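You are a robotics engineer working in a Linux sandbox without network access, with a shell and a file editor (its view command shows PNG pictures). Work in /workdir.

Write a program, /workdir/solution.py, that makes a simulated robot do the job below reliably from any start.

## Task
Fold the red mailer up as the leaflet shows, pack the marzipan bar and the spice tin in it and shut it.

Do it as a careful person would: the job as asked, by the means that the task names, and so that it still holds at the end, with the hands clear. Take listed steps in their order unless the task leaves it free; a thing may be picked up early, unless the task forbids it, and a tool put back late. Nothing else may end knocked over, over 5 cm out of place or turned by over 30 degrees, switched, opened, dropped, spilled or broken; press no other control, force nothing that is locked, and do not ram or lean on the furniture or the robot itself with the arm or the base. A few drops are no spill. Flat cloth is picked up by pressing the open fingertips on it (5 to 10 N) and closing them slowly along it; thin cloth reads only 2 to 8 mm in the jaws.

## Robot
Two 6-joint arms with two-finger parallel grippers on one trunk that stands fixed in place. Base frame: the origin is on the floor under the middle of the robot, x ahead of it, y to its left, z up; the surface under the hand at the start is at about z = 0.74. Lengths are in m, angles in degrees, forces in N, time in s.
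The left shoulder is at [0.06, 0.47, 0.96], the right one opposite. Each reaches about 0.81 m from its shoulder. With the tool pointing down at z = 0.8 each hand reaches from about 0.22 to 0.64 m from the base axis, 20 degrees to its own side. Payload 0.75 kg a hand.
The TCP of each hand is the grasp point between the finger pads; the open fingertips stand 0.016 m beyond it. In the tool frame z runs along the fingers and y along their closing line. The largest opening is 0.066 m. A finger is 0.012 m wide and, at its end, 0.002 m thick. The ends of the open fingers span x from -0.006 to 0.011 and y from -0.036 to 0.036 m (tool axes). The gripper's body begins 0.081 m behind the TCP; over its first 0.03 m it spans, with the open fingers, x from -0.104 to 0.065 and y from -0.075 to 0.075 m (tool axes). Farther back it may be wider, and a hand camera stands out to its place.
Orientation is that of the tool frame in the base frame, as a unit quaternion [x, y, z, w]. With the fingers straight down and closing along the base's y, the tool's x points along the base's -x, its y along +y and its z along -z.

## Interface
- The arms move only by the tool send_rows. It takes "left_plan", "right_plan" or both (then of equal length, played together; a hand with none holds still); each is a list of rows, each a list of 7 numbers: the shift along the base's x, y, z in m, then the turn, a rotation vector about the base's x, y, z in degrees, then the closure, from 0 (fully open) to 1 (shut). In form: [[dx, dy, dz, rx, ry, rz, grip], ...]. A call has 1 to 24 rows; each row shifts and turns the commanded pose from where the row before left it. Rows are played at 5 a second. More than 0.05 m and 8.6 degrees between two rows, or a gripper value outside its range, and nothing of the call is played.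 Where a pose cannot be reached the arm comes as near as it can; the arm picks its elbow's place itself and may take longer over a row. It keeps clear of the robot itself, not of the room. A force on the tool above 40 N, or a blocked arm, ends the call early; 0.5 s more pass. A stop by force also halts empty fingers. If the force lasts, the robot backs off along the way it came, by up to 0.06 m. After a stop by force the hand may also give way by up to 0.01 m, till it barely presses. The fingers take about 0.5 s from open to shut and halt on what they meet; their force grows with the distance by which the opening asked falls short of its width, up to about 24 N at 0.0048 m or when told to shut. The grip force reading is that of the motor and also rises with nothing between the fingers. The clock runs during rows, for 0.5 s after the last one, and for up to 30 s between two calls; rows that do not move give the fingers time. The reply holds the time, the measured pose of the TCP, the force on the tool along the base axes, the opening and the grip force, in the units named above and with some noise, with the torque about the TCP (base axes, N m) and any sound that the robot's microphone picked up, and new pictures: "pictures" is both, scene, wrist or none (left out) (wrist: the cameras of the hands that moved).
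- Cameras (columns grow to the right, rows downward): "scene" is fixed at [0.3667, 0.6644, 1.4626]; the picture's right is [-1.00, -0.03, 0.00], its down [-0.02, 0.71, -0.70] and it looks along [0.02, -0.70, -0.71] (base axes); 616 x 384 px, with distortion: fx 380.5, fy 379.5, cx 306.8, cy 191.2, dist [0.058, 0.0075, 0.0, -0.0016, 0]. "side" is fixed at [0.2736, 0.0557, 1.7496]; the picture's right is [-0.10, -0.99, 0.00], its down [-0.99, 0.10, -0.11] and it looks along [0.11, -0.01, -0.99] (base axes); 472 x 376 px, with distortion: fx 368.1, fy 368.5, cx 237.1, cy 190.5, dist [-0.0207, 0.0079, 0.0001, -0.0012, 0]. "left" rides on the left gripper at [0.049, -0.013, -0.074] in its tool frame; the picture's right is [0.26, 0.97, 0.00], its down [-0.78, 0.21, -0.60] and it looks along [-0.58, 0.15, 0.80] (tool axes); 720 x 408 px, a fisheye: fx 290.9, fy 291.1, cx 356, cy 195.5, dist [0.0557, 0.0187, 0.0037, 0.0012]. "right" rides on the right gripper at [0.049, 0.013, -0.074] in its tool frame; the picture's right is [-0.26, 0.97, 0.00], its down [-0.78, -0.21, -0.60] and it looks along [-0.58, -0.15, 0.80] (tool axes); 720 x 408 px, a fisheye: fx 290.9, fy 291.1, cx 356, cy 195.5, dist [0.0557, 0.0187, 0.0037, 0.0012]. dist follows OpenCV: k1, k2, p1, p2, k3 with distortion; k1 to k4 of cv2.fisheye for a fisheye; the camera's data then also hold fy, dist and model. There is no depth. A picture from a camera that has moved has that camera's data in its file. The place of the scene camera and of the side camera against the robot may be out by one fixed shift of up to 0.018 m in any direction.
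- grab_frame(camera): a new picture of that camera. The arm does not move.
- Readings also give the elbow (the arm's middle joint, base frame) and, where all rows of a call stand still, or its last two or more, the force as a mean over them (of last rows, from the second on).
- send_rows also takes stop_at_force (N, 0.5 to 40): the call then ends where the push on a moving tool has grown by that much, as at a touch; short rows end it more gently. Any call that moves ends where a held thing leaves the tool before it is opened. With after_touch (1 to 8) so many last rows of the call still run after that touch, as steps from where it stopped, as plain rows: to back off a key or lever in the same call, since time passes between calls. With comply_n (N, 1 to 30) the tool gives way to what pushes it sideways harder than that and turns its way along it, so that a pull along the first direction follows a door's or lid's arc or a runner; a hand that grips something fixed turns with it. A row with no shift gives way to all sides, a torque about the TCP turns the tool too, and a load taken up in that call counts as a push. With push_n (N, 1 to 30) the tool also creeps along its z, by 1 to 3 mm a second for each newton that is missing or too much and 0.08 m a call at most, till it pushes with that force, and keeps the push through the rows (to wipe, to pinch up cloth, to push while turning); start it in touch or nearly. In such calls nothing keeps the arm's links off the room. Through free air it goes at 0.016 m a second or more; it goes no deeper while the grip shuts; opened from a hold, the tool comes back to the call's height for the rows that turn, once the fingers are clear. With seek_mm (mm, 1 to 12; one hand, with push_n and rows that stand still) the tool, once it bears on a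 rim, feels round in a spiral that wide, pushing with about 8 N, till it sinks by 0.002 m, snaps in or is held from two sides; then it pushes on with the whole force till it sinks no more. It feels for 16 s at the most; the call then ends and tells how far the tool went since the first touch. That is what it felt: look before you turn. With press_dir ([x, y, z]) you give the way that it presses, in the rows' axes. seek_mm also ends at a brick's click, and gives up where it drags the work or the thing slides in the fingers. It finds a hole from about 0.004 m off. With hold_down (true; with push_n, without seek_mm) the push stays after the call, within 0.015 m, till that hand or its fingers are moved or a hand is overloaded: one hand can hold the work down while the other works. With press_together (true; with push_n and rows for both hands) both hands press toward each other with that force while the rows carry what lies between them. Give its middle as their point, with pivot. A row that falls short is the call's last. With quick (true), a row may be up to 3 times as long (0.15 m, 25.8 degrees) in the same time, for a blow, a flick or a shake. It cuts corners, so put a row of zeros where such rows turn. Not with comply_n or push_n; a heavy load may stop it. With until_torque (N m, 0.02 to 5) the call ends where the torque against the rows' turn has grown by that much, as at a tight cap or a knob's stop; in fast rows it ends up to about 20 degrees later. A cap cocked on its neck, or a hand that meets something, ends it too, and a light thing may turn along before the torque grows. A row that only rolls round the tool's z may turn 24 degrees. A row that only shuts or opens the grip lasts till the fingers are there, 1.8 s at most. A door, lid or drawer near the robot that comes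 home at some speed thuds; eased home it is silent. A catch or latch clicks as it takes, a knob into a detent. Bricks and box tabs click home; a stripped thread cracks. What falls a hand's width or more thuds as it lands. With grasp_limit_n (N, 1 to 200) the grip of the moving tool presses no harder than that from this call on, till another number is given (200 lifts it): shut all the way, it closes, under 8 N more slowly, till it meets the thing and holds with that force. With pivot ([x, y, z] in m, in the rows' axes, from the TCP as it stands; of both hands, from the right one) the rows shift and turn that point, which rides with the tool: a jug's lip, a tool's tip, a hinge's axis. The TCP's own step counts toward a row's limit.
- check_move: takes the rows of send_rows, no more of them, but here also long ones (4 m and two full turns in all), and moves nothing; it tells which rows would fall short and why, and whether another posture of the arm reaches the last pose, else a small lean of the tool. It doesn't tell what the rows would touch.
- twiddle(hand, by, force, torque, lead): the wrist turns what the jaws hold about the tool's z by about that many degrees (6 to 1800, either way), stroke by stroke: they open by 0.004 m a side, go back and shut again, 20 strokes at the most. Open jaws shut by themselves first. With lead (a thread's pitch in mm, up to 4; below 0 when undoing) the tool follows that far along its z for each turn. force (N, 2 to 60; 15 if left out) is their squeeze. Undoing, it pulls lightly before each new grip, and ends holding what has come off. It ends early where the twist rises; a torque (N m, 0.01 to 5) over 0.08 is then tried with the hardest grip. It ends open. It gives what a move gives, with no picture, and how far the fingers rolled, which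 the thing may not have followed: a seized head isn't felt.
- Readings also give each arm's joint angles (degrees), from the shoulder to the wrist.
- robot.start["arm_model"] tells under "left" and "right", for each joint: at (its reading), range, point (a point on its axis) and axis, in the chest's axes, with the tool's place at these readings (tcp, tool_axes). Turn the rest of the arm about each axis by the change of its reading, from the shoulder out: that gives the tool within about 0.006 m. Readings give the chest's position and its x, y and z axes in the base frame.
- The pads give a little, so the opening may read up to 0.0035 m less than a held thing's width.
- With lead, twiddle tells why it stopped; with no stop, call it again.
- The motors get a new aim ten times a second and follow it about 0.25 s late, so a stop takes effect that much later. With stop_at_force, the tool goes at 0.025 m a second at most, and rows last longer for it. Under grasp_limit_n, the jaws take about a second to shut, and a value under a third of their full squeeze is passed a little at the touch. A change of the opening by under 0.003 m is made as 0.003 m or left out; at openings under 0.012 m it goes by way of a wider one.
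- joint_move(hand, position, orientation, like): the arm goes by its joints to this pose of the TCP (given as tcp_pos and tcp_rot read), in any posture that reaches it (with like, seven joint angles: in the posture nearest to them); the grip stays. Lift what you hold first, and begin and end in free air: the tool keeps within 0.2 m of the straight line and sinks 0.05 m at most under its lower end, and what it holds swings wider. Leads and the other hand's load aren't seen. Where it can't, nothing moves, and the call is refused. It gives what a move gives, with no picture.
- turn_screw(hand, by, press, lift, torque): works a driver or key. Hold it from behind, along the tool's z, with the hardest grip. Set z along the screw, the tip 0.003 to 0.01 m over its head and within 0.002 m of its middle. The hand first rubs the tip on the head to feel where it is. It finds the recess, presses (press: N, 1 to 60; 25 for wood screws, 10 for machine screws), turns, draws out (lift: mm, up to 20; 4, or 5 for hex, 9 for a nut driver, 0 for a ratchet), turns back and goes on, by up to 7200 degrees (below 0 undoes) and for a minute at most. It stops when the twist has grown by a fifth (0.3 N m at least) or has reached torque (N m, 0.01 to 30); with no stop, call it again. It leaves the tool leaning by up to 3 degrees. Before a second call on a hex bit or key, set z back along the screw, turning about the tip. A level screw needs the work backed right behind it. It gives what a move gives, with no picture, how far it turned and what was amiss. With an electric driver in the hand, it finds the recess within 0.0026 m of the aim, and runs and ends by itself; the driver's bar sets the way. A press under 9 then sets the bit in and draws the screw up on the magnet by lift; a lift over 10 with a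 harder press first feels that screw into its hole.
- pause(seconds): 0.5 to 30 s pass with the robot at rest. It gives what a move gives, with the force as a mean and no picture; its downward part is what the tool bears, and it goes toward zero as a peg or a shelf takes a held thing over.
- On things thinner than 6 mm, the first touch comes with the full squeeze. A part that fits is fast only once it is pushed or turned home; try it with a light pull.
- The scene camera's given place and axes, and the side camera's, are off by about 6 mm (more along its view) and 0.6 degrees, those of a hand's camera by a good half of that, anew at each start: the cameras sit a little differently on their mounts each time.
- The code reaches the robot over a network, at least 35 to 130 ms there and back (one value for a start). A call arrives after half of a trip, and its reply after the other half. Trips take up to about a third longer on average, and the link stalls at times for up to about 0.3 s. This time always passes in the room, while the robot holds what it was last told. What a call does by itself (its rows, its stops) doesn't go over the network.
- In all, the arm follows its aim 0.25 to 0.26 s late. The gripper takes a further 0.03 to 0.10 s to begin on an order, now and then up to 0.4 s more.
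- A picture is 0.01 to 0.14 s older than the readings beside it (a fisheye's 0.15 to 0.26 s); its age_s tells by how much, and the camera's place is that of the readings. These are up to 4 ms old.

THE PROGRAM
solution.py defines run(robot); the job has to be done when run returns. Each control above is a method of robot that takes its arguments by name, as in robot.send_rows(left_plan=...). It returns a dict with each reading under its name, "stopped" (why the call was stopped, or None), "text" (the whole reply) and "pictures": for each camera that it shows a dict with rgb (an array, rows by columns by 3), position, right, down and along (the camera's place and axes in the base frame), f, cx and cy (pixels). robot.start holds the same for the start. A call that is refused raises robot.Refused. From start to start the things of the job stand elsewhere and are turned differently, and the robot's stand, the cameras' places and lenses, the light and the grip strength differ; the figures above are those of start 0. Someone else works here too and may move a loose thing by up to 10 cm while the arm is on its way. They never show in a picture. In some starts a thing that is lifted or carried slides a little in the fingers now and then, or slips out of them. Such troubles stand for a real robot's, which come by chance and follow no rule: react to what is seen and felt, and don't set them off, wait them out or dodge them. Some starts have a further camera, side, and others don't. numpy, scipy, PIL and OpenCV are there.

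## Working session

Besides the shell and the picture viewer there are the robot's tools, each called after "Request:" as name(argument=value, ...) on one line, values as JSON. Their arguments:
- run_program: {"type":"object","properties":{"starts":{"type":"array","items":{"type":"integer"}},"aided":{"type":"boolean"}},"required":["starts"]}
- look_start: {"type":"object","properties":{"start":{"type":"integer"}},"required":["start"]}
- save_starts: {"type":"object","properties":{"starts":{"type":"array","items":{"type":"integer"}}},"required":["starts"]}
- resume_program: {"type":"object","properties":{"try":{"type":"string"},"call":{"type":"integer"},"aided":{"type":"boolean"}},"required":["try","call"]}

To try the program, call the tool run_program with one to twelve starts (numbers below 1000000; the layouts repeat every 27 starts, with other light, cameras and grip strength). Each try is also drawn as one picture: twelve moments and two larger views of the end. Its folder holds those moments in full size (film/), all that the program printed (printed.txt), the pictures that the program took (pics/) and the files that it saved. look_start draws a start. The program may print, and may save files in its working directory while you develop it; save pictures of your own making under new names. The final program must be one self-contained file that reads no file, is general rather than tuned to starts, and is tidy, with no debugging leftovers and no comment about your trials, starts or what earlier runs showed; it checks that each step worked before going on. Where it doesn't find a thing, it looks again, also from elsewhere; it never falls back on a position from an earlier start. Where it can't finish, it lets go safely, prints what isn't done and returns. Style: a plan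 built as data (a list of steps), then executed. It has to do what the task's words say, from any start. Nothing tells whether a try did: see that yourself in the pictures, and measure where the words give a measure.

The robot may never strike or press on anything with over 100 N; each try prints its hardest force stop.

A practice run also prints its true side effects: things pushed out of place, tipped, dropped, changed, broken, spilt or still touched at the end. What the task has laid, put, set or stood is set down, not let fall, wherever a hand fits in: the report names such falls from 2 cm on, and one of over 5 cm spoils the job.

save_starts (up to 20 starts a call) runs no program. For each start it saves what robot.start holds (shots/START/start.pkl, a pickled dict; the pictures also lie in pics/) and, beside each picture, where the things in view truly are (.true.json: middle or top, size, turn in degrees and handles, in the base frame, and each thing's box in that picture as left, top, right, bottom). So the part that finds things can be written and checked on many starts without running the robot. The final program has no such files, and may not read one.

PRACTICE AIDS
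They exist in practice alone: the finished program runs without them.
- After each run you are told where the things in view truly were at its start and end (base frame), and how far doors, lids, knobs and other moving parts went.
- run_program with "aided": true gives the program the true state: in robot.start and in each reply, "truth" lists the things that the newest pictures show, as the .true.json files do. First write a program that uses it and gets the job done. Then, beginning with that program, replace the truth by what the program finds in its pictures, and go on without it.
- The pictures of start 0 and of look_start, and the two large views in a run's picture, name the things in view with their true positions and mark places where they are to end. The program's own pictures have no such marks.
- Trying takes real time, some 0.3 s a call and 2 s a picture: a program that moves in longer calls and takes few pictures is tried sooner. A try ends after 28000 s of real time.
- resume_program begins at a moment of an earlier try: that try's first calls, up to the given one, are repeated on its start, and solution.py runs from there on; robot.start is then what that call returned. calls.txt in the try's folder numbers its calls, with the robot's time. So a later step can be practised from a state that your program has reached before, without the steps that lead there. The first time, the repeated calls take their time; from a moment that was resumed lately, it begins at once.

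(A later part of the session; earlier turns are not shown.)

```bash
cd /workdir; wc -l src/* dev/* tools/*; cat src/a_geom.py src/b_card.py
```

```text
   134 src/a_geom.py
   122 src/b_card.py
   300 src/c_track.py
   185 src/d_find.py
   247 src/e_rig.py
    31 src/f_work.py
    43 dev/blank.py
    30 dev/cam.py
    75 dev/dbg.py
    12 dev/e1.py
    15 dev/e2.py
    15 dev/e3.py
    10 dev/e4.py
    17 dev/e5.py
    29 dev/e6.py
    21 dev/e7.py
    34 dev/kin.py
    54 dev/lib0.py
     1 dev/st.py
     3 dev/state.py
   332 dev/steps.py
    28 dev/tips.py
    31 dev/x1.py
    18 dev/x2.py
    50 dev/x3.py
     7 dev/x4.py
    28 dev/x5.py
    16 dev/x6.py
    86 tools/check.py
     4 tools/common.py
     1 tools/d.sh
    53 tools/dry.py
    25 tools/env.py
    11 tools/f.py
     6 tools/h.py
     1 tools/lg.sh
     8 tools/load.py
     1 tools/mk.sh
     9 tools/q.py
     6 tools/s.py
    11 tools/st.py
    10 tools/state.py
    17 tools/t1.py
     9 tools/t2.py
    24 tools/t3.py
    12 tools/t4.py
    15 tools/t5.py
     7 tools/tips.py
    17 tools/v.sh
  2221 total
from copy import deepcopy

import cv2
import numpy as np
from scipy.ndimage import map_coordinates
from scipy.optimize import least_squares
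from scipy.spatial.transform import Rotation

# Lengths are in mm and angles in degrees; a pose is a 4 x 4 matrix.
HANDS = ('left', 'right')
TABLE = 740.0
EASEL = 630.0  # nothing of the leaflet's easel stands nearer than this
X, Y, Z = np.eye(3)
RAD = np.pi / 180


def sin(a):
    return np.sin(np.radians(a))


def cos(a):
    return np.cos(np.radians(a))


def unit(v):
    v = np.asarray(v, float)
    return v / (np.linalg.norm(v, axis=-1, keepdims=True) + 1e-12)


def shift(v):
    pose = np.eye(4)
    pose[:3, 3] = v
    return pose


def spin(vector, about=(0, 0, 0)):
    """The turn by a rotation vector about a point."""
    pose = np.eye(4)
    pose[:3, :3] = cv2.Rodrigues(np.asarray(vector, float) * RAD)[0]
    pose[:3, 3] = about - pose[:3, :3] @ np.asarray(about, float)
    return pose


def rotation_vector(matrix):
    return Rotation.from_matrix(matrix[:3, :3]).as_rotvec(degrees=True)


def apply(pose, points):
    return np.asarray(points, float) @ pose[:3, :3].T + pose[:3, 3]


def inverse(pose):
    result = np.eye(4)
    result[:3, :3] = pose[:3, :3].T
    result[:3, 3] = -pose[:3, :3].T @ pose[:3, 3]
    return result


def blend(a, b, share):
    pose = spin(rotation_vector(b @ inverse(a)) * share) @ a
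    pose[:3, 3] = a[:3, 3] + (b[:3, 3] - a[:3, 3]) * share
    return pose


# ---------------------------------------------------------------- arms

SHOULDER = {'left': np.array([60.0, 470, 960]), 'right': np.array([60.0, -470, 960])}
UPPER_ARM, FOREARM, WRIST = 305.9, 300.0, 199.7


def forward(hand, q, longer=(0, 0)):
    """The tool's pose at joint angles q, the joints' axes and points on them."""
    waist = spin(Z * q[0])
    upper = waist @ spin(Y * (q[1] - 90))
    fore = upper @ spin(Y * q[2])
    rolled = fore @ spin(X * q[3])
    bent = rolled @ spin(Y * q[4])
    elbow = SHOULDER[hand] + upper[:3, 0] * (UPPER_ARM + longer[0])
    wrist = elbow + fore[:3, 0] * (FOREARM + longer[1])
    pose = bent @ spin(X * q[5]) @ spin(Y * 90)
    pose[:3, 3] = wrist + bent[:3, 0] * WRIST
    axes = np.array([Z, waist[:3, 1], waist[:3, 1], fore[:3, 0], rolled[:3, 1], bent[:3, 0]])
    return pose, axes, np.array([SHOULDER[hand], SHOULDER[hand], elbow, wrist, wrist, wrist])


def backward(hand, pose, longer=(0, 0)):
    """The joint angles that put the tool at this pose."""
    a, b = UPPER_ARM + longer[0], FOREARM + longer[1]
    w = pose[:3, 3] - WRIST * pose[:3, 2] - SHOULDER[hand]
    d = min(np.linalg.norm(w), a + b - 0.1)
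    waist = np.arctan2(w[1], w[0]) / RAD
    rise = (np.arctan2(w[2], np.hypot(w[0], w[1])) + np.arccos((a * a + d * d - b * b) / (2 * a * d))) / RAD
    elbow = 180 - np.arccos((a * a + b * b - d * d) / (2 * a * b)) / RAD
    local = inverse(spin(Z * waist) @ spin(Y * (elbow - rise))) @ pose
    bend = np.arccos(np.clip(local[0, 2], -1, 1)) / RAD
    roll = np.arctan2(local[1, 2], -local[2, 2]) / RAD
    local = inverse(spin(X * roll) @ spin(Y * bend)) @ local
    return np.array([waist, 90 - rise, elbow, roll, bend, np.arctan2(local[2, 1], local[1, 1]) / RAD])


def read_pose(reply, hand):
    pose = shift(np.array(reply[hand + '_tcp_pos']) * 1000)
    pose[:3, :3] = Rotation.from_quat(reply[hand + '_tcp_rot']).as_matrix()
    return pose


# ---------------------------------------------------------------- cameras

def camera_pose(picture):
    pose = shift(np.array(picture['position']) * 1000)
    pose[:3, :3] = Rotation.from_matrix(np.c_[picture['right'], picture['down'], picture['along']]).as_matrix()
    return pose


def to_pixels(picture, points):
    """Where points, given in a fisheye camera's own axes, lie in its picture."""
    k = picture['dist']
    r = np.hypot(points[..., 0], points[..., 1]) + 1e-9
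    t = np.arctan2(r, points[..., 2])
    s = t * (1 + t**2 * (k[0] + t**2 * (k[1] + t**2 * (k[2] + t**2 * k[3])))) / r
    return points[..., :2] * s[..., None] * [picture['f'], picture['fy']] + [picture['cx'], picture['cy']]


def to_rays(picture, pixels):
    k = picture['dist']
    p = (np.asarray(pixels, float) - [picture['cx'], picture['cy']]) / [picture['f'], picture['fy']]
    t = r = np.linalg.norm(p, axis=-1, keepdims=True) + 1e-9
    for _ in range(10):
        t = r / (1 + t**2 * (k[0] + t**2 * (k[1] + t**2 * (k[2] + t**2 * k[3]))))
    return np.concatenate([p / r * np.sin(t), np.cos(t)], -1)


def sample(image, pixels):
    return map_coordinates(image, [pixels[..., 1], pixels[..., 0]], order=1, mode='nearest')


# ---------------------------------------------------------------- the mailer's blank
# Its own axes: x from the floor's middle toward the lid, y to the left, z up from the table.

CARD = 2.8
MOST_FACES = 14


def mirrored(half):
    return half + [(x, -y) for x, y in half[::-1]]


def describe_blank():
    """For each panel: its parent, its crease (a point, and the axis it folds up about) and its outline."""
    panels = {
        'floor': (None, None, None, mirrored([(-56.5, 98.3), (56.5, 98.3)])),
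        'front': ('floor', (-56.5, 0), Y, mirrored([(-119.1, 94.5), (-56.5, 94.5)])),
        'back': ('floor', (56.5, 0), -Y, mirrored([(56.5, 94.5), (119.7, 94.5)])),
        'lid': ('back', (119.7, 0), -Y, mirrored([(119.7, 87.5), (229, 87.5)])),
        'tuck': ('lid', (229, 0), -Y,
                 mirrored([(229, 80), (268, 80), (275.3, 78.3), (281.2, 73.5), (284.6, 67), (285.6, 60)])),
    }
    ear = [(61, 95), (117.7, 95), (115.8, 121.2), (102.4, 145.6), (64.5, 145.6), (61, 142)]
    wing = [(122.7, 87), (129.8, 103.9), (144.8, 121.5), (171, 139.2), (204.7, 139.2), (222.5, 87)]
    for side, s in zip(HANDS, (1, -1)):
        for name, parent, crease, outline in (
                ('front ear', 'front', 95, [(-x, y) for x, y in ear]),
                ('back ear', 'back', 95, ear),
                ('outer', 'floor', 98.3, [(-58.2, 98.3), (58.2, 98.3), (58.2, 161.3), (-58.2, 161.3)]),
                ('top', side + ' outer', 161.3, [(-54.2, 161.3), (54.2, 161.3), (54, 168), (-54, 168)]),
                ('inner', side + ' top', 168, [(-54, 168), (54, 168), (51.1, 228.1), (-51.1, 228.1)]),
                ('wing', 'lid', 87, wing)):
            panels[f'{side} {name}'] = (parent, (0, s * crease), s * X, [(x, s * y) for x, y in outline])
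    return panels


def points_along(corners, spacing, offset=0.0):
    """Points along a polygon's sides, and the side that each lies on."""
    counts = np.maximum(np.linalg.norm(np.roll(corners, -1, 0) - corners, axis=1) // spacing, 1).astype(int)
    side = np.repeat(np.arange(len(corners)), counts)
    share = np.concatenate([(np.arange(count) + offset) / count for count in counts])[:, None]
    return corners[side] + share * (np.roll(corners, -1, 0) - corners)[side], side


class Panel:
    """A flat convex piece of the blank."""

    def __init__(self, name, parent, crease, axis, outline):
        self.parent, self.axis = parent, axis
        self.crease = crease and np.array([*crease, CARD / 2])
        self.corners = corners = np.array(outline, float)
        normals = unit((np.roll(corners, -1, 0) - corners)[:, ::-1] * [1, -1])
        normals *= np.sign(((corners - corners.mean(0)) * normals).sum(1))[:, None]
        self.normals = np.resize(np.vstack([np.c_[normals, 0 * normals[:, 0]], Z, -Z]), (MOST_FACES, 3))
        self.limits = np.resize(np.r_[(corners * normals).sum(1), CARD, 0], MOST_FACES)
        middle = np.c_[corners, np.full(len(corners), CARD / 2)]
        self.shape = points_along(middle, 20)[0]
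        rim, side = points_along(middle, 4, 0.5)
        notch = (name == 'front') & (rim[:, 0] < -119) & (abs(rim[:, 1]) < 12)
        tabs = (abs(rim[:, 1]) > 228) & (abs(abs(rim[:, 0]) - 30) < 12)
        self.rim, self.outward = rim[~notch & ~tabs], self.normals[side[~notch & ~tabs]]
        self.cut = None

    def holds(self, points):
        return (points @ self.normals.T < self.limits).all(1)


def make_panels():
    """The panels, each knowing which points of its rim are cut and which lie on a crease."""
    panels = {name: Panel(name, *data) for name, data in describe_blank().items()}
    for panel in panels.values():
        panel.cut = ~np.any([next_one.holds(panel.rim + panel.outward) for next_one in panels.values()], 0)
    return panels


PANELS = make_panels()
CREASES = list(PANELS)[1:]


def fold_up(angles):
    """The pose of each panel, in the mailer's axes, at these crease angles."""
    poses = {'floor': np.eye(4)}
    for name in CREASES:
        panel = PANELS[name]
        poses[name] = poses[panel.parent] @ spin(panel.axis * angles.get(name, 0), panel.crease)
    return poses


def solids(poses):
    """The outward normals of the faces of the panels at these poses, and how far out along them the faces lie."""
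    normals = np.array([PANELS[name].normals @ pose[:3, :3].T for name, pose in poses.items()])
    return normals, np.array([PANELS[name].limits + own @ pose[:3, 3] for own, (name, pose) in zip(normals, poses.items())])


def first_hit(poses, origin, rays):
    """How far along each ray it meets the first panel, or infinity."""
    normals, limits = solids(poses)
    rate = normals @ rays.T
    reach = (limits - normals @ origin)[..., None] / np.where(abs(rate) < 1e-9, 1e-9, rate)
    enters, leaves = np.where(rate < -1e-9, reach, 0).max(1), np.where(rate < -1e-9, np.inf, reach).min(1)
    return np.where(enters < leaves, enters, np.inf).min(0)


def carried_by(crease):
    """The panels that move when this crease bends."""
    return [crease] + [name for child in CREASES if PANELS[child].parent == crease for name in carried_by(child)]


def rolled(side, outer, knee):
    """The crease angles of a side, by that of its outer wall and the bend from there to its inner wall."""
    top = np.interp(knee, (0, 20, 45, 135, 150, 180), (0, 11, 33, 122, 115, 90))
    return {side + ' outer': outer, side + ' top': top, side + ' inner': knee - top}


def states_of(crease):
    """The angles that a crease may stand at; an outer wall stands for its whole side."""
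    if crease.endswith('outer'):
        return [rolled(crease.split()[0], outer, knee) for outer in range(0, 97, 6) for knee in range(0, 181, 12)]
    least, most, step = {'front': (0, 106, 3), 'back': (0, 102, 2), 'lid': (-8, 100, 2), 'tuck': (-5, 115, 5),
                         'ear': (-24, 128, 4), 'wing': (-4, 128, 4)}[crease.split()[-1]]
    return [{crease: angle} for angle in range(least, most, step)]
```

```bash
cd /workdir; cat src/e_rig.py src/f_work.py; cat dev/dbg.py
```

```text
# ---------------------------------------------------------------- moving

FULL_OPENING = 66.0
STIFFNESS = np.array([1.3, 4.3, 3.8, 1.1, 1.0, 0.15])  # N m a degree
SHOULDER_END = 80.8
DECK = np.array([203.0, 0, 832])  # the upper front edge of what the arms stand on

MIRROR = np.diag([1.0, -1, 1, 1])


class Trouble(Exception):
    """A step cannot go on as planned."""


class Aim:
    """A true pose of the tool, with the opening of its fingers and the force that it is to press with."""

    def __init__(self, pose, opening, force=(0, 0, 0)):
        self.pose, self.opening, self.force = pose, opening, np.array(force, float)


def other(hand):
    return HANDS[1 - HANDS.index(hand)]


def heading(azimuth, dip):
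    return np.array([cos(dip) * cos(azimuth), cos(dip) * sin(azimuth), -sin(dip)])


def tool_at(point, along, camera_side=-X, part=TIP):
    """The tool's pose with this part of it at a point, its fingers along one direction and its camera toward another."""
    along = unit(along)
    across = unit(np.cross(along, camera_side))
    pose = np.eye(4)
    pose[:3, :3] = np.c_[np.cross(across, along), across, along]
    pose[:3, 3] = point - pose[:3, :3] @ part
    return pose


def friction_band(hand, q):
    """For waist, shoulder and elbow: by how much each sags under the arm's weight, and trails a moving command."""
    pose, axes, points = forward(hand, q)
    reach = np.linalg.norm((np.vstack([points[2:4], apply(pose, -110 * Z)]) - points[0])[:, :2], axis=1) / 100
    shoulder, elbow = reach @ [0.86, 0.36, 0.88], reach @ [-1.24, 0.36, 0.88]
    return np.array([0, 0.01 * shoulder, 0.21 * elbow]), np.array([0.13, 0.22 + 0.08 * shoulder, 0.44])


def tip_rates(hand, q):
    """How the fingertips move for a degree of each joint."""
    pose, axes, points = forward(hand, q)
    return np.cross(axes, apply(pose, TIP) - points).T * RAD


def hand_balls(pose, opening):
    """The centres and radii of balls that cover a hand."""
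    balls = [(0, y, -100, 38) for y in (-52, 0, 52)] + [(48, 0, -87, 34), (-75, 0, -112, 43), (0, 0, -175, 52)]
    balls += [(x, side * (opening / 2 + y), z, radius) for side in (1, -1)
              for x, y, z, radius in ((3, 2, 10, 8), (1, 6, -10, 14), (0, 11, -32, 22), (-2, 15, -60, 30))]
    balls = np.array(balls)
    return apply(pose, balls[:, :3]), balls[:, 3]


def room_around(balls, others, panels):
    """A hand's distance from the table and what lies on it, the robot's deck, the easel, the other hand, the mailer."""
    (centres, radii), (x, _, z) = balls, balls[0].T
    return np.array([(gap - radii).min() for gap in (
        z - TABLE - 20, np.maximum(x - DECK[0], z - DECK[2]), EASEL + 0.3 * (z - TABLE) - x,
        (np.linalg.norm(centres[:, None] - others[0], axis=2) - others[1]).min(1),
        np.min([(centres @ normals.T - limits).max(1) for normals, limits in panels], 0))])


class Rig:
    """Moves the arms along true poses, making up for the joints' friction and give."""

    def __init__(self, robot):
        self.robot, self.estimate, self.holder, self.clicks = robot, None, None, 0
        self.bias = {hand: np.zeros(3) for hand in HANDS}
        self.sent, self.trend, self.goal, self.force, self.load = {}, {}, {}, {}, {}
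        self.take(robot.start)
        self.opening = dict(self.width)
        self.start_anew(HANDS)

    def take(self, reply):
        self.reply = reply
        self.clicks += reply.get('heard', '').count('click')
        self.q = {hand: backward(hand, read_pose(reply, hand)) for hand in HANDS}
        self.width = {hand: reply[hand + '_gripper_width'] * 1000 for hand in HANDS}

    def start_anew(self, hands):
        """Takes the present place of these hands as the commanded one."""
        for hand in hands:
            self.sent[hand], self.goal[hand] = read_pose(self.reply, hand), self.q[hand]
            self.trend[hand], self.force[hand], self.load[hand] = np.zeros((3, 3))

    def tool(self, hand):
        return self.estimate.tool(hand, self.q[hand])

    def aimed(self, hand):
        return Aim(self.estimate.tool(hand, self.goal[hand]), self.opening[hand], self.force[hand])

    def miss(self, hand):
        """How far the fingertips are from their aim."""
        return apply(self.tool(hand), TIP) - apply(self.aimed(hand).pose, TIP)

    def joint_miss(self, hand):
        return np.linalg.solve(tip_rates(hand, self.goal[hand])[:, :3], self.miss(hand))

    def rows(self, hand, stations):
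        """Rows that lead the joints through these stations, each with readings, opening and force."""
        rows, place = [], self.goal[hand][:3] + self.joint_miss(hand) * (not self.force[hand].any())
        for q, opening, force in stations:
            moving = abs(q[:3] - place) > 0.04
            self.trend[hand][moving] = np.sign(q[:3] - place)[moving]
            place[moving] = q[:3][moving]
            sag, trail = friction_band(hand, q)
            command = q + (force + self.load[hand]) @ tip_rates(hand, q) / RAD / 1000 / STIFFNESS
            command[:3] += self.trend[hand] * trail - sag + self.bias[hand]
            command[1] = min(command[1], SHOULDER_END)
            pose = forward(hand, command)[0]
            rows.append([*(pose[:3, 3] - self.sent[hand][:3, 3]) / 1000,
                         *rotation_vector(pose @ inverse(self.sent[hand])), 1 - opening / FULL_OPENING])
            self.sent[hand], self.goal[hand], self.opening[hand], self.force[hand] = pose, q, opening, force
        return np.array(rows)

    def send(self, stations, **options):
        """Plays the stations; a holder stays where it presses and bears the other hand's sideways push."""
        holder = self.holder
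        if holder and holder not in stations:
            stations[holder] = [(self.goal[holder], self.opening[holder],
                                 self.force[holder] * Z - (force + self.load[other(holder)]) * [1, 1, 0])
                                for _, _, force in stations[other(holder)]]
        count = max(map(len, stations.values()))
        rows = {hand: self.rows(hand, own + own[-1:] * (count - len(own))) for hand, own in stations.items()}
        parts = np.ceil(np.max([np.linalg.norm(own[:, span], axis=1) / most + 1e-9 for own in rows.values()
                                for span, most in ((slice(3), 0.048), (slice(3, 6), 8.3))], 0)).astype(int)
        for own in rows.values():
            own[:, :6] /= parts[:, None]
            own[:, 6] = np.clip(own[:, 6], 0, 1)
        rows = {hand: np.repeat(own, parts, 0).tolist() for hand, own in rows.items()}
        for first in range(0, parts.sum(), 24):
            plans = {hand + '_plan': own[first:first + 24] for hand, own in rows.items()}
            self.take(self.robot.send_rows(**plans, **options))
            if self.reply['stopped']:
                self.start_anew(HANDS)
                self.holder = None
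                raise Trouble(f"a move was stopped ({self.reply['stopped']})")

    def stations(self, paths, pace):
        """The stations that lead each hand's fingertips straight from aim to aim, by so many mm a row."""
        count = max(map(len, paths.values()))
        paths = {hand: [self.aimed(hand), *own, *own[-1:] * (count - len(own))] for hand, own in paths.items()}
        stations = {hand: [] for hand in paths}
        for leg in range(count):
            ends = {hand: [aim.pose @ shift(TIP) for aim in own[leg:leg + 2]] for hand, own in paths.items()}
            steps = max(max(np.linalg.norm((b - a)[:3, 3]) / pace, np.linalg.norm(rotation_vector(b @ inverse(a)))
                            / min(pace, 6)) for a, b in ends.values())
            for share in np.linspace(0, 1, int(steps) + 2)[1:]:
                for hand, own in paths.items():
                    a, b = own[leg:leg + 2]
                    stations[hand].append((self.estimate.joints(hand, blend(*ends[hand], share) @ shift(-TIP)),
                                           a.opening + (b.opening - a.opening) * share,
                                           a.force + (b.force - a.force) * share))
        return stations

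    def follow(self, paths, pace=6.0, **options):
        """Moves softly: a hand gives way to what it meets."""
        for hand in paths:
            self.force[hand], self.load[hand] = self.force[hand] + self.load[hand], np.zeros(3)
        self.send(self.stations(paths, pace), **options)

    def drive(self, paths, limit, pace=5.0, rows=3):
        """Moves firmly: every few rows each hand takes up, with up to so many N, the load that holds it back."""
        stations = self.stations(paths, pace)
        for first in range(0, max(map(len, stations.values())), rows):
            self.send({hand: own[first:first + rows] for hand, own in stations.items()})
            for hand in paths:
                rates, pressing = tip_rates(hand, self.goal[hand]), unit(self.force[hand])
                across = np.eye(3) - np.outer(pressing, pressing)
                give = rates / STIFFNESS @ rates.T / RAD / 1000
                load = self.load[hand] - 0.8 * across @ np.linalg.solve(give, across @ self.miss(hand))
                self.load[hand] = load * min(1, limit / (np.linalg.norm(load) + 1e-9))

    def routes(self, aims):
        """For each hand the joint angles along its way to its aim, bowed up and outward as far as is needed."""
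        shares = np.linspace(0, 1, 13)
        ways = {hand: np.linspace(self.q[hand], self.estimate.joints(hand, aims[hand].pose) if hand in aims
                                  else self.q[hand], len(shares)) for hand in HANDS}
        panels = []
        for name, pose in fold_up(self.estimate.angles).items():
            pose = self.estimate.box @ pose
            normals = PANELS[name].normals @ pose[:3, :3].T
            panels.append((normals, PANELS[name].limits + normals @ pose[:3, 3]))

        def balls(hand, way):
            opening = aims[hand].opening if hand in aims else self.opening[hand]
            return [hand_balls(self.estimate.tool(hand, q), opening) for q in way]

        for hand in aims:
            others, tried = balls(other(hand), ways[other(hand)]), []
            for up, out in ((0, 0), (1, 0), (0, 1), (1, 1), (2, 0), (0, 2), (2, 1), (1, 2), (2, 2), (3, 1), (3, 3)):
                bow = np.array([out * (7 if hand == 'left' else -7), -7 * up, 2 * up, 0, 0, 0])
                way = ways[hand] + sin(shares * 180)[:, None].clip(0)**0.7 * bow
                room = np.array([room_around(*pair, panels) for pair in zip(balls(hand, way), others)])
                wanted = np.minimum(room[0] + 40 * shares[:, None], room[-1] + 40 * shares[::-1, None]).clip(None, 18)
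                tried.append(((wanted - room).max(), len(tried), way))
                if tried[-1][0] < 3:
                    break
            ways[hand] = min(tried)[2]
        return {hand: ways[hand] for hand in aims}

    def swing(self, aims):
        """Takes each hand to its aim by its joints, through free air."""
        ways = self.routes(aims)
        legs = np.max([(abs(np.diff(way, axis=0)) / [3.5, 3.5, 4.5, 9, 7, 10]).max(1) for way in ways.values()], 0)
        clock = np.r_[0, np.cumsum(legs + 1e-6)]
        shares = np.linspace(0, 1, int(clock[-1]) + 3)[1:]
        times = (shares + (1 - cos(shares * 180)) / 2) / 2 * clock[-1]
        self.load.update({hand: np.zeros(3) for hand in aims})
        self.send({hand: [(np.array([np.interp(time, clock, joint) for joint in way.T]), aims[hand].opening, 0 * Z)
                          for time in times] for hand, way in ways.items()})
        self.learn(aims, 0.3)

    def learn(self, hands, gain):
        """Corrects the later commands by what these free hands have missed their aims by."""
        for hand in hands:
            self.bias[hand] = np.clip(self.bias[hand] - gain * self.joint_miss(hand), -0.8, 0.8)

    def settle(self, hands, within=1.0):
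        """Corrects free hands till their fingertips are where they were aimed."""
        for _ in range(3):
            off = [hand for hand in hands if np.linalg.norm(self.miss(hand)) > within]
            if not off:
                return
            self.learn(off, 0.7)
            self.send({hand: [(self.goal[hand], self.opening[hand], np.zeros(3))] * 2 for hand in off})

    def grip(self, hand, opening, **options):
        """Moves the fingers alone, and waits for them."""
        self.opening[hand] = opening
        self.take(self.robot.send_rows(**{hand + '_plan': [[0] * 6 + [1 - opening / FULL_OPENING]] * 2}, **options))
        return self.width[hand]

    def look(self, hand):
        picture = self.robot.grab_frame(camera=hand)['pictures'][hand]
        return View(hand, picture, self.q[hand], self.width[hand], self.estimate.mounts[hand])


# ---------------------------------------------------------------- working on the mailer
# Poses and forces are written for the left hand, in the mailer's axes; the right hand takes their mirror image.

LOWER = np.array([4.0, FULL_OPENING / 2, 16])


def stance(point, azimuth, dip, roll=-90, below=0):
    """The tool's pose by its fingers' heading; at roll 0 its camera is underneath, at -90 to its right.

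    The point lies so far from the fingertips' middle toward the lower finger."""
    along = heading(azimuth, dip)
    camera_side = apply(spin(along * roll), heading(azimuth, dip + 90))
    return tool_at(point, along, camera_side, TIP - Y * below * np.sign(roll))


def aim_in(frame, hand, pose, opening=0, force=(0, 0, 0)):
    if hand == 'right':
        pose, force = MIRROR @ pose @ MIRROR, MIRROR[:3, :3] @ force
    return Aim(frame @ pose, opening, frame[:3, :3] @ force)


def moved(aim, by, force=(0, 0, 0)):
    return Aim(shift(by) @ aim.pose, aim.opening, force)


def resting(x, y, azimuth, dip, roll=-45, height=CARD):
    """The pose of the shut fingers standing on a level face."""
    pose = stance([x, y, height], azimuth, dip, roll)
    return shift(Z * (height - apply(pose, FINGER_END[1:3])[:, 2].min())) @ pose

# ======================= development only
import pickle, builtins, base64, zlib, time
np.set_printoptions(precision=1, suppress=True, linewidth=200, formatter={'float': lambda v: '%.1f' % v, 'int': str})
_log = open('log.txt','w')
def log(*a): builtins.print(*a, file=_log, flush=True)
SHORT = {'front wall':'F','back wall':'B','lid':'lid','tuck flap':'tuck'}
for _a in ('left','right'):
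    for _b,_c in (('front ear','fe'),('back ear','be'),('outer wall','o'),('wall top','t'),('inner wall','i'),('lid wing','w')): SHORT[_a+' '+_b]=_a[0].upper()+_c
LONG = {v: k.replace('front wall','front').replace('back wall','back').replace(' flap','').replace('outer wall','outer').replace('inner wall','inner').replace('wall top','top').replace('lid wing','wing') for k, v in SHORT.items()}
def things(r):
    T = r.get('truth') or []
    return T['things'] if isinstance(T, dict) else T
def ang(r): return {SHORT[t['name'][11:]]:t['now'] for t in things(r) if 'now' in t}
def tr(r, keys=None):
    m = [t for t in things(r) if t['name']=='red mailer']; a = ang(r)
    m = '(%.0f,%.0f,%.0f y%.0f t%s)' % (*np.array(m[0]['centre'])*1000, m[0]['yaw']+90, m[0]['tilt']) if m else ''
    return m+' '+' '.join('%s=%.1f' % (k, a[k]) for k in (keys or sorted(a)) if k in a and (keys or abs(a[k])>0.5))
class Spy:
    def __init__(s, robot): s.r = robot; s.start = robot.start; s.Refused = robot.Refused; s.n = 0; s.rig = None; s.hist = []
    def __getattr__(s, k):
        def f(**a):
            s.n += 1; r = getattr(s.r, k)(**a)
            for l in r.get('text','').split('\n'):
                if not l.startswith(('left_','right_','time_s','chest','left joints','right joints')) and k != 'grab_frame' and l: log('   TEXT', l[:200])
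            if s.rig and 'left_tcp_pos' in r:
                s.hist.append((s.n, {h: (s.rig.sent[h], s.rig.goal[h], s.rig.force[h], s.rig.trend[h].copy(), s.rig.bias[h]) for h in HANDS}, {k: v for k, v in r.items() if k not in ('pictures','text')})); pickle.dump(s.hist, open('hist.pkl','wb'))
            return r
        return f
def keep(rig, name):
    d = {k: v for k, v in vars(rig).items() if k not in ('robot','reply','estimate')}
    pickle.dump((d, vars(rig.estimate), rig.robot.n), open('state_%s.pkl' % name,'wb')); log('KEPT', name, 'call', rig.robot.n, 't', rig.reply['time_s'])
def restore(rig, blob):
    d, e, n = pickle.loads(zlib.decompress(base64.b64decode(blob)))
    vars(rig).update(d); rig.take(rig.robot.start); rig.estimate = Estimate(e['mounts']); vars(rig.estimate).update(e); rig.robot.n = n; rig.robot.rig = rig
def save_view(rig, v, tag):
    pickle.dump((v.hand, v.picture, v.q, v.opening, vars(rig.estimate), rig.reply.get('truth'), dict(rig.q), dict(rig.width)), open('view_%03d_%s.pkl' % (rig.robot.n, tag),'wb'))
def rep(rig, h, tag='', keys=None, part=TIP):
    B = inverse(rig.estimate.box)
    log(tag, h[0], 'tip', apply(B@rig.tool(h), part), 'miss', B[:3,:3]@rig.miss(h), 'F', np.round(rig.reply[h+'_ft_force']).astype(int), 'L', np.round(B[:3,:3]@rig.load[h]).astype(int), tr(rig.reply, keys))
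def sided(h, pose): return pose if h == 'left' else MIRROR@pose@MIRROR
def calibrate(rig):
    rig.robot.rig = rig
    s = rig.robot.start
    mounts = {h: inverse(read_pose(s,h))@camera_pose(s['pictures'][h]) for h in HANDS}
    E = rig.estimate = Estimate(mounts); V = []
    m = [t for t in things(s) if t['name']=='red mailer'][0]
    E.mean[E.BOX:E.BOX+2] = np.array(m['centre'][:2])*1000; E.mean[E.BOX+5] = m['yaw']+90
    for p, d, c in (((270,130,900),(-60,80),(-1,0,0)), ((300,170,830),(-90,35),(-1,0,0)), ((350,150,830),(-150,70),(-0.3,1,0)), ((350,130,830),(-10,70),(-1,-0.5,0))):
        rig.swing({h: Aim(sided(h, tool_at(p, heading(*d), c)), 66) for h in HANDS})
        log('miss', *[rig.miss(h) for h in HANDS])
        V += [rig.look(h) for h in HANDS]
    for h in HANDS:
        f = [find_mount(v, mounts[h]) for v in V if v.hand == h]; mounts[h] = shift(np.median([x[0] for x in f], 0))@mounts[h]
    res = E.update(V, reaches=(40,30,20,12,8,5,4,3,3))
    log([len(r[2]) for r in res], [round(float(np.median(abs(r[2]))),2) for r in res], E.mean[E.BOX:E.FOLD], tr(s))
    for v in V: save_view(rig, v, 'cal%d' % V.index(v))
    keep(rig, 'cal')
def folded(aim, **folds): aim.folds = {k.replace('_',' '): v for k, v in folds.items()}; return aim
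def watch(rig, tag, hands=HANDS):
    E = rig.estimate; V = [rig.look(h) for h in hands]
    for v in V: save_view(rig, v, tag+v.hand[0])
    for k, v in ang(rig.reply).items(): E.expect(LONG[k], v, 1.5)
    for m in things(rig.reply):
        if m['name'] == 'red mailer':
            for i, v, s in ((0, m['centre'][0]*1000-1, 3), (1, m['centre'][1]*1000-1, 3), (5, m['yaw']+90, 1.5)): E.forget(E.BOX+i, s, v)
    res = E.update(V); log('WATCH', tag, [len(r[2]) for r in res], E.mean[E.BOX:E.FOLD], {k: round(float(v)) for k, v in E.angles.items() if abs(v) > 2}, tr(rig.reply))
def shot(rig, *cams):
    for c in cams or ('scene',): rig.robot.grab_frame(camera=c)
def resumed(robot):
    rig = Rig(Spy(robot)); t = robot.start['time_s']; p = robot.start['left_tcp_pos']
    restore(rig, STATES[min(STATES, key=lambda k: abs(k[0]-t)+abs(k[1]-p[0])*100)]); return rig
def need(rig, key, lo, hi=999):
    a = ang(rig.reply).get(key)
    if a is not None and not lo <= a <= hi: raise SystemExit('ABORT %s=%s' % (key, a))
```

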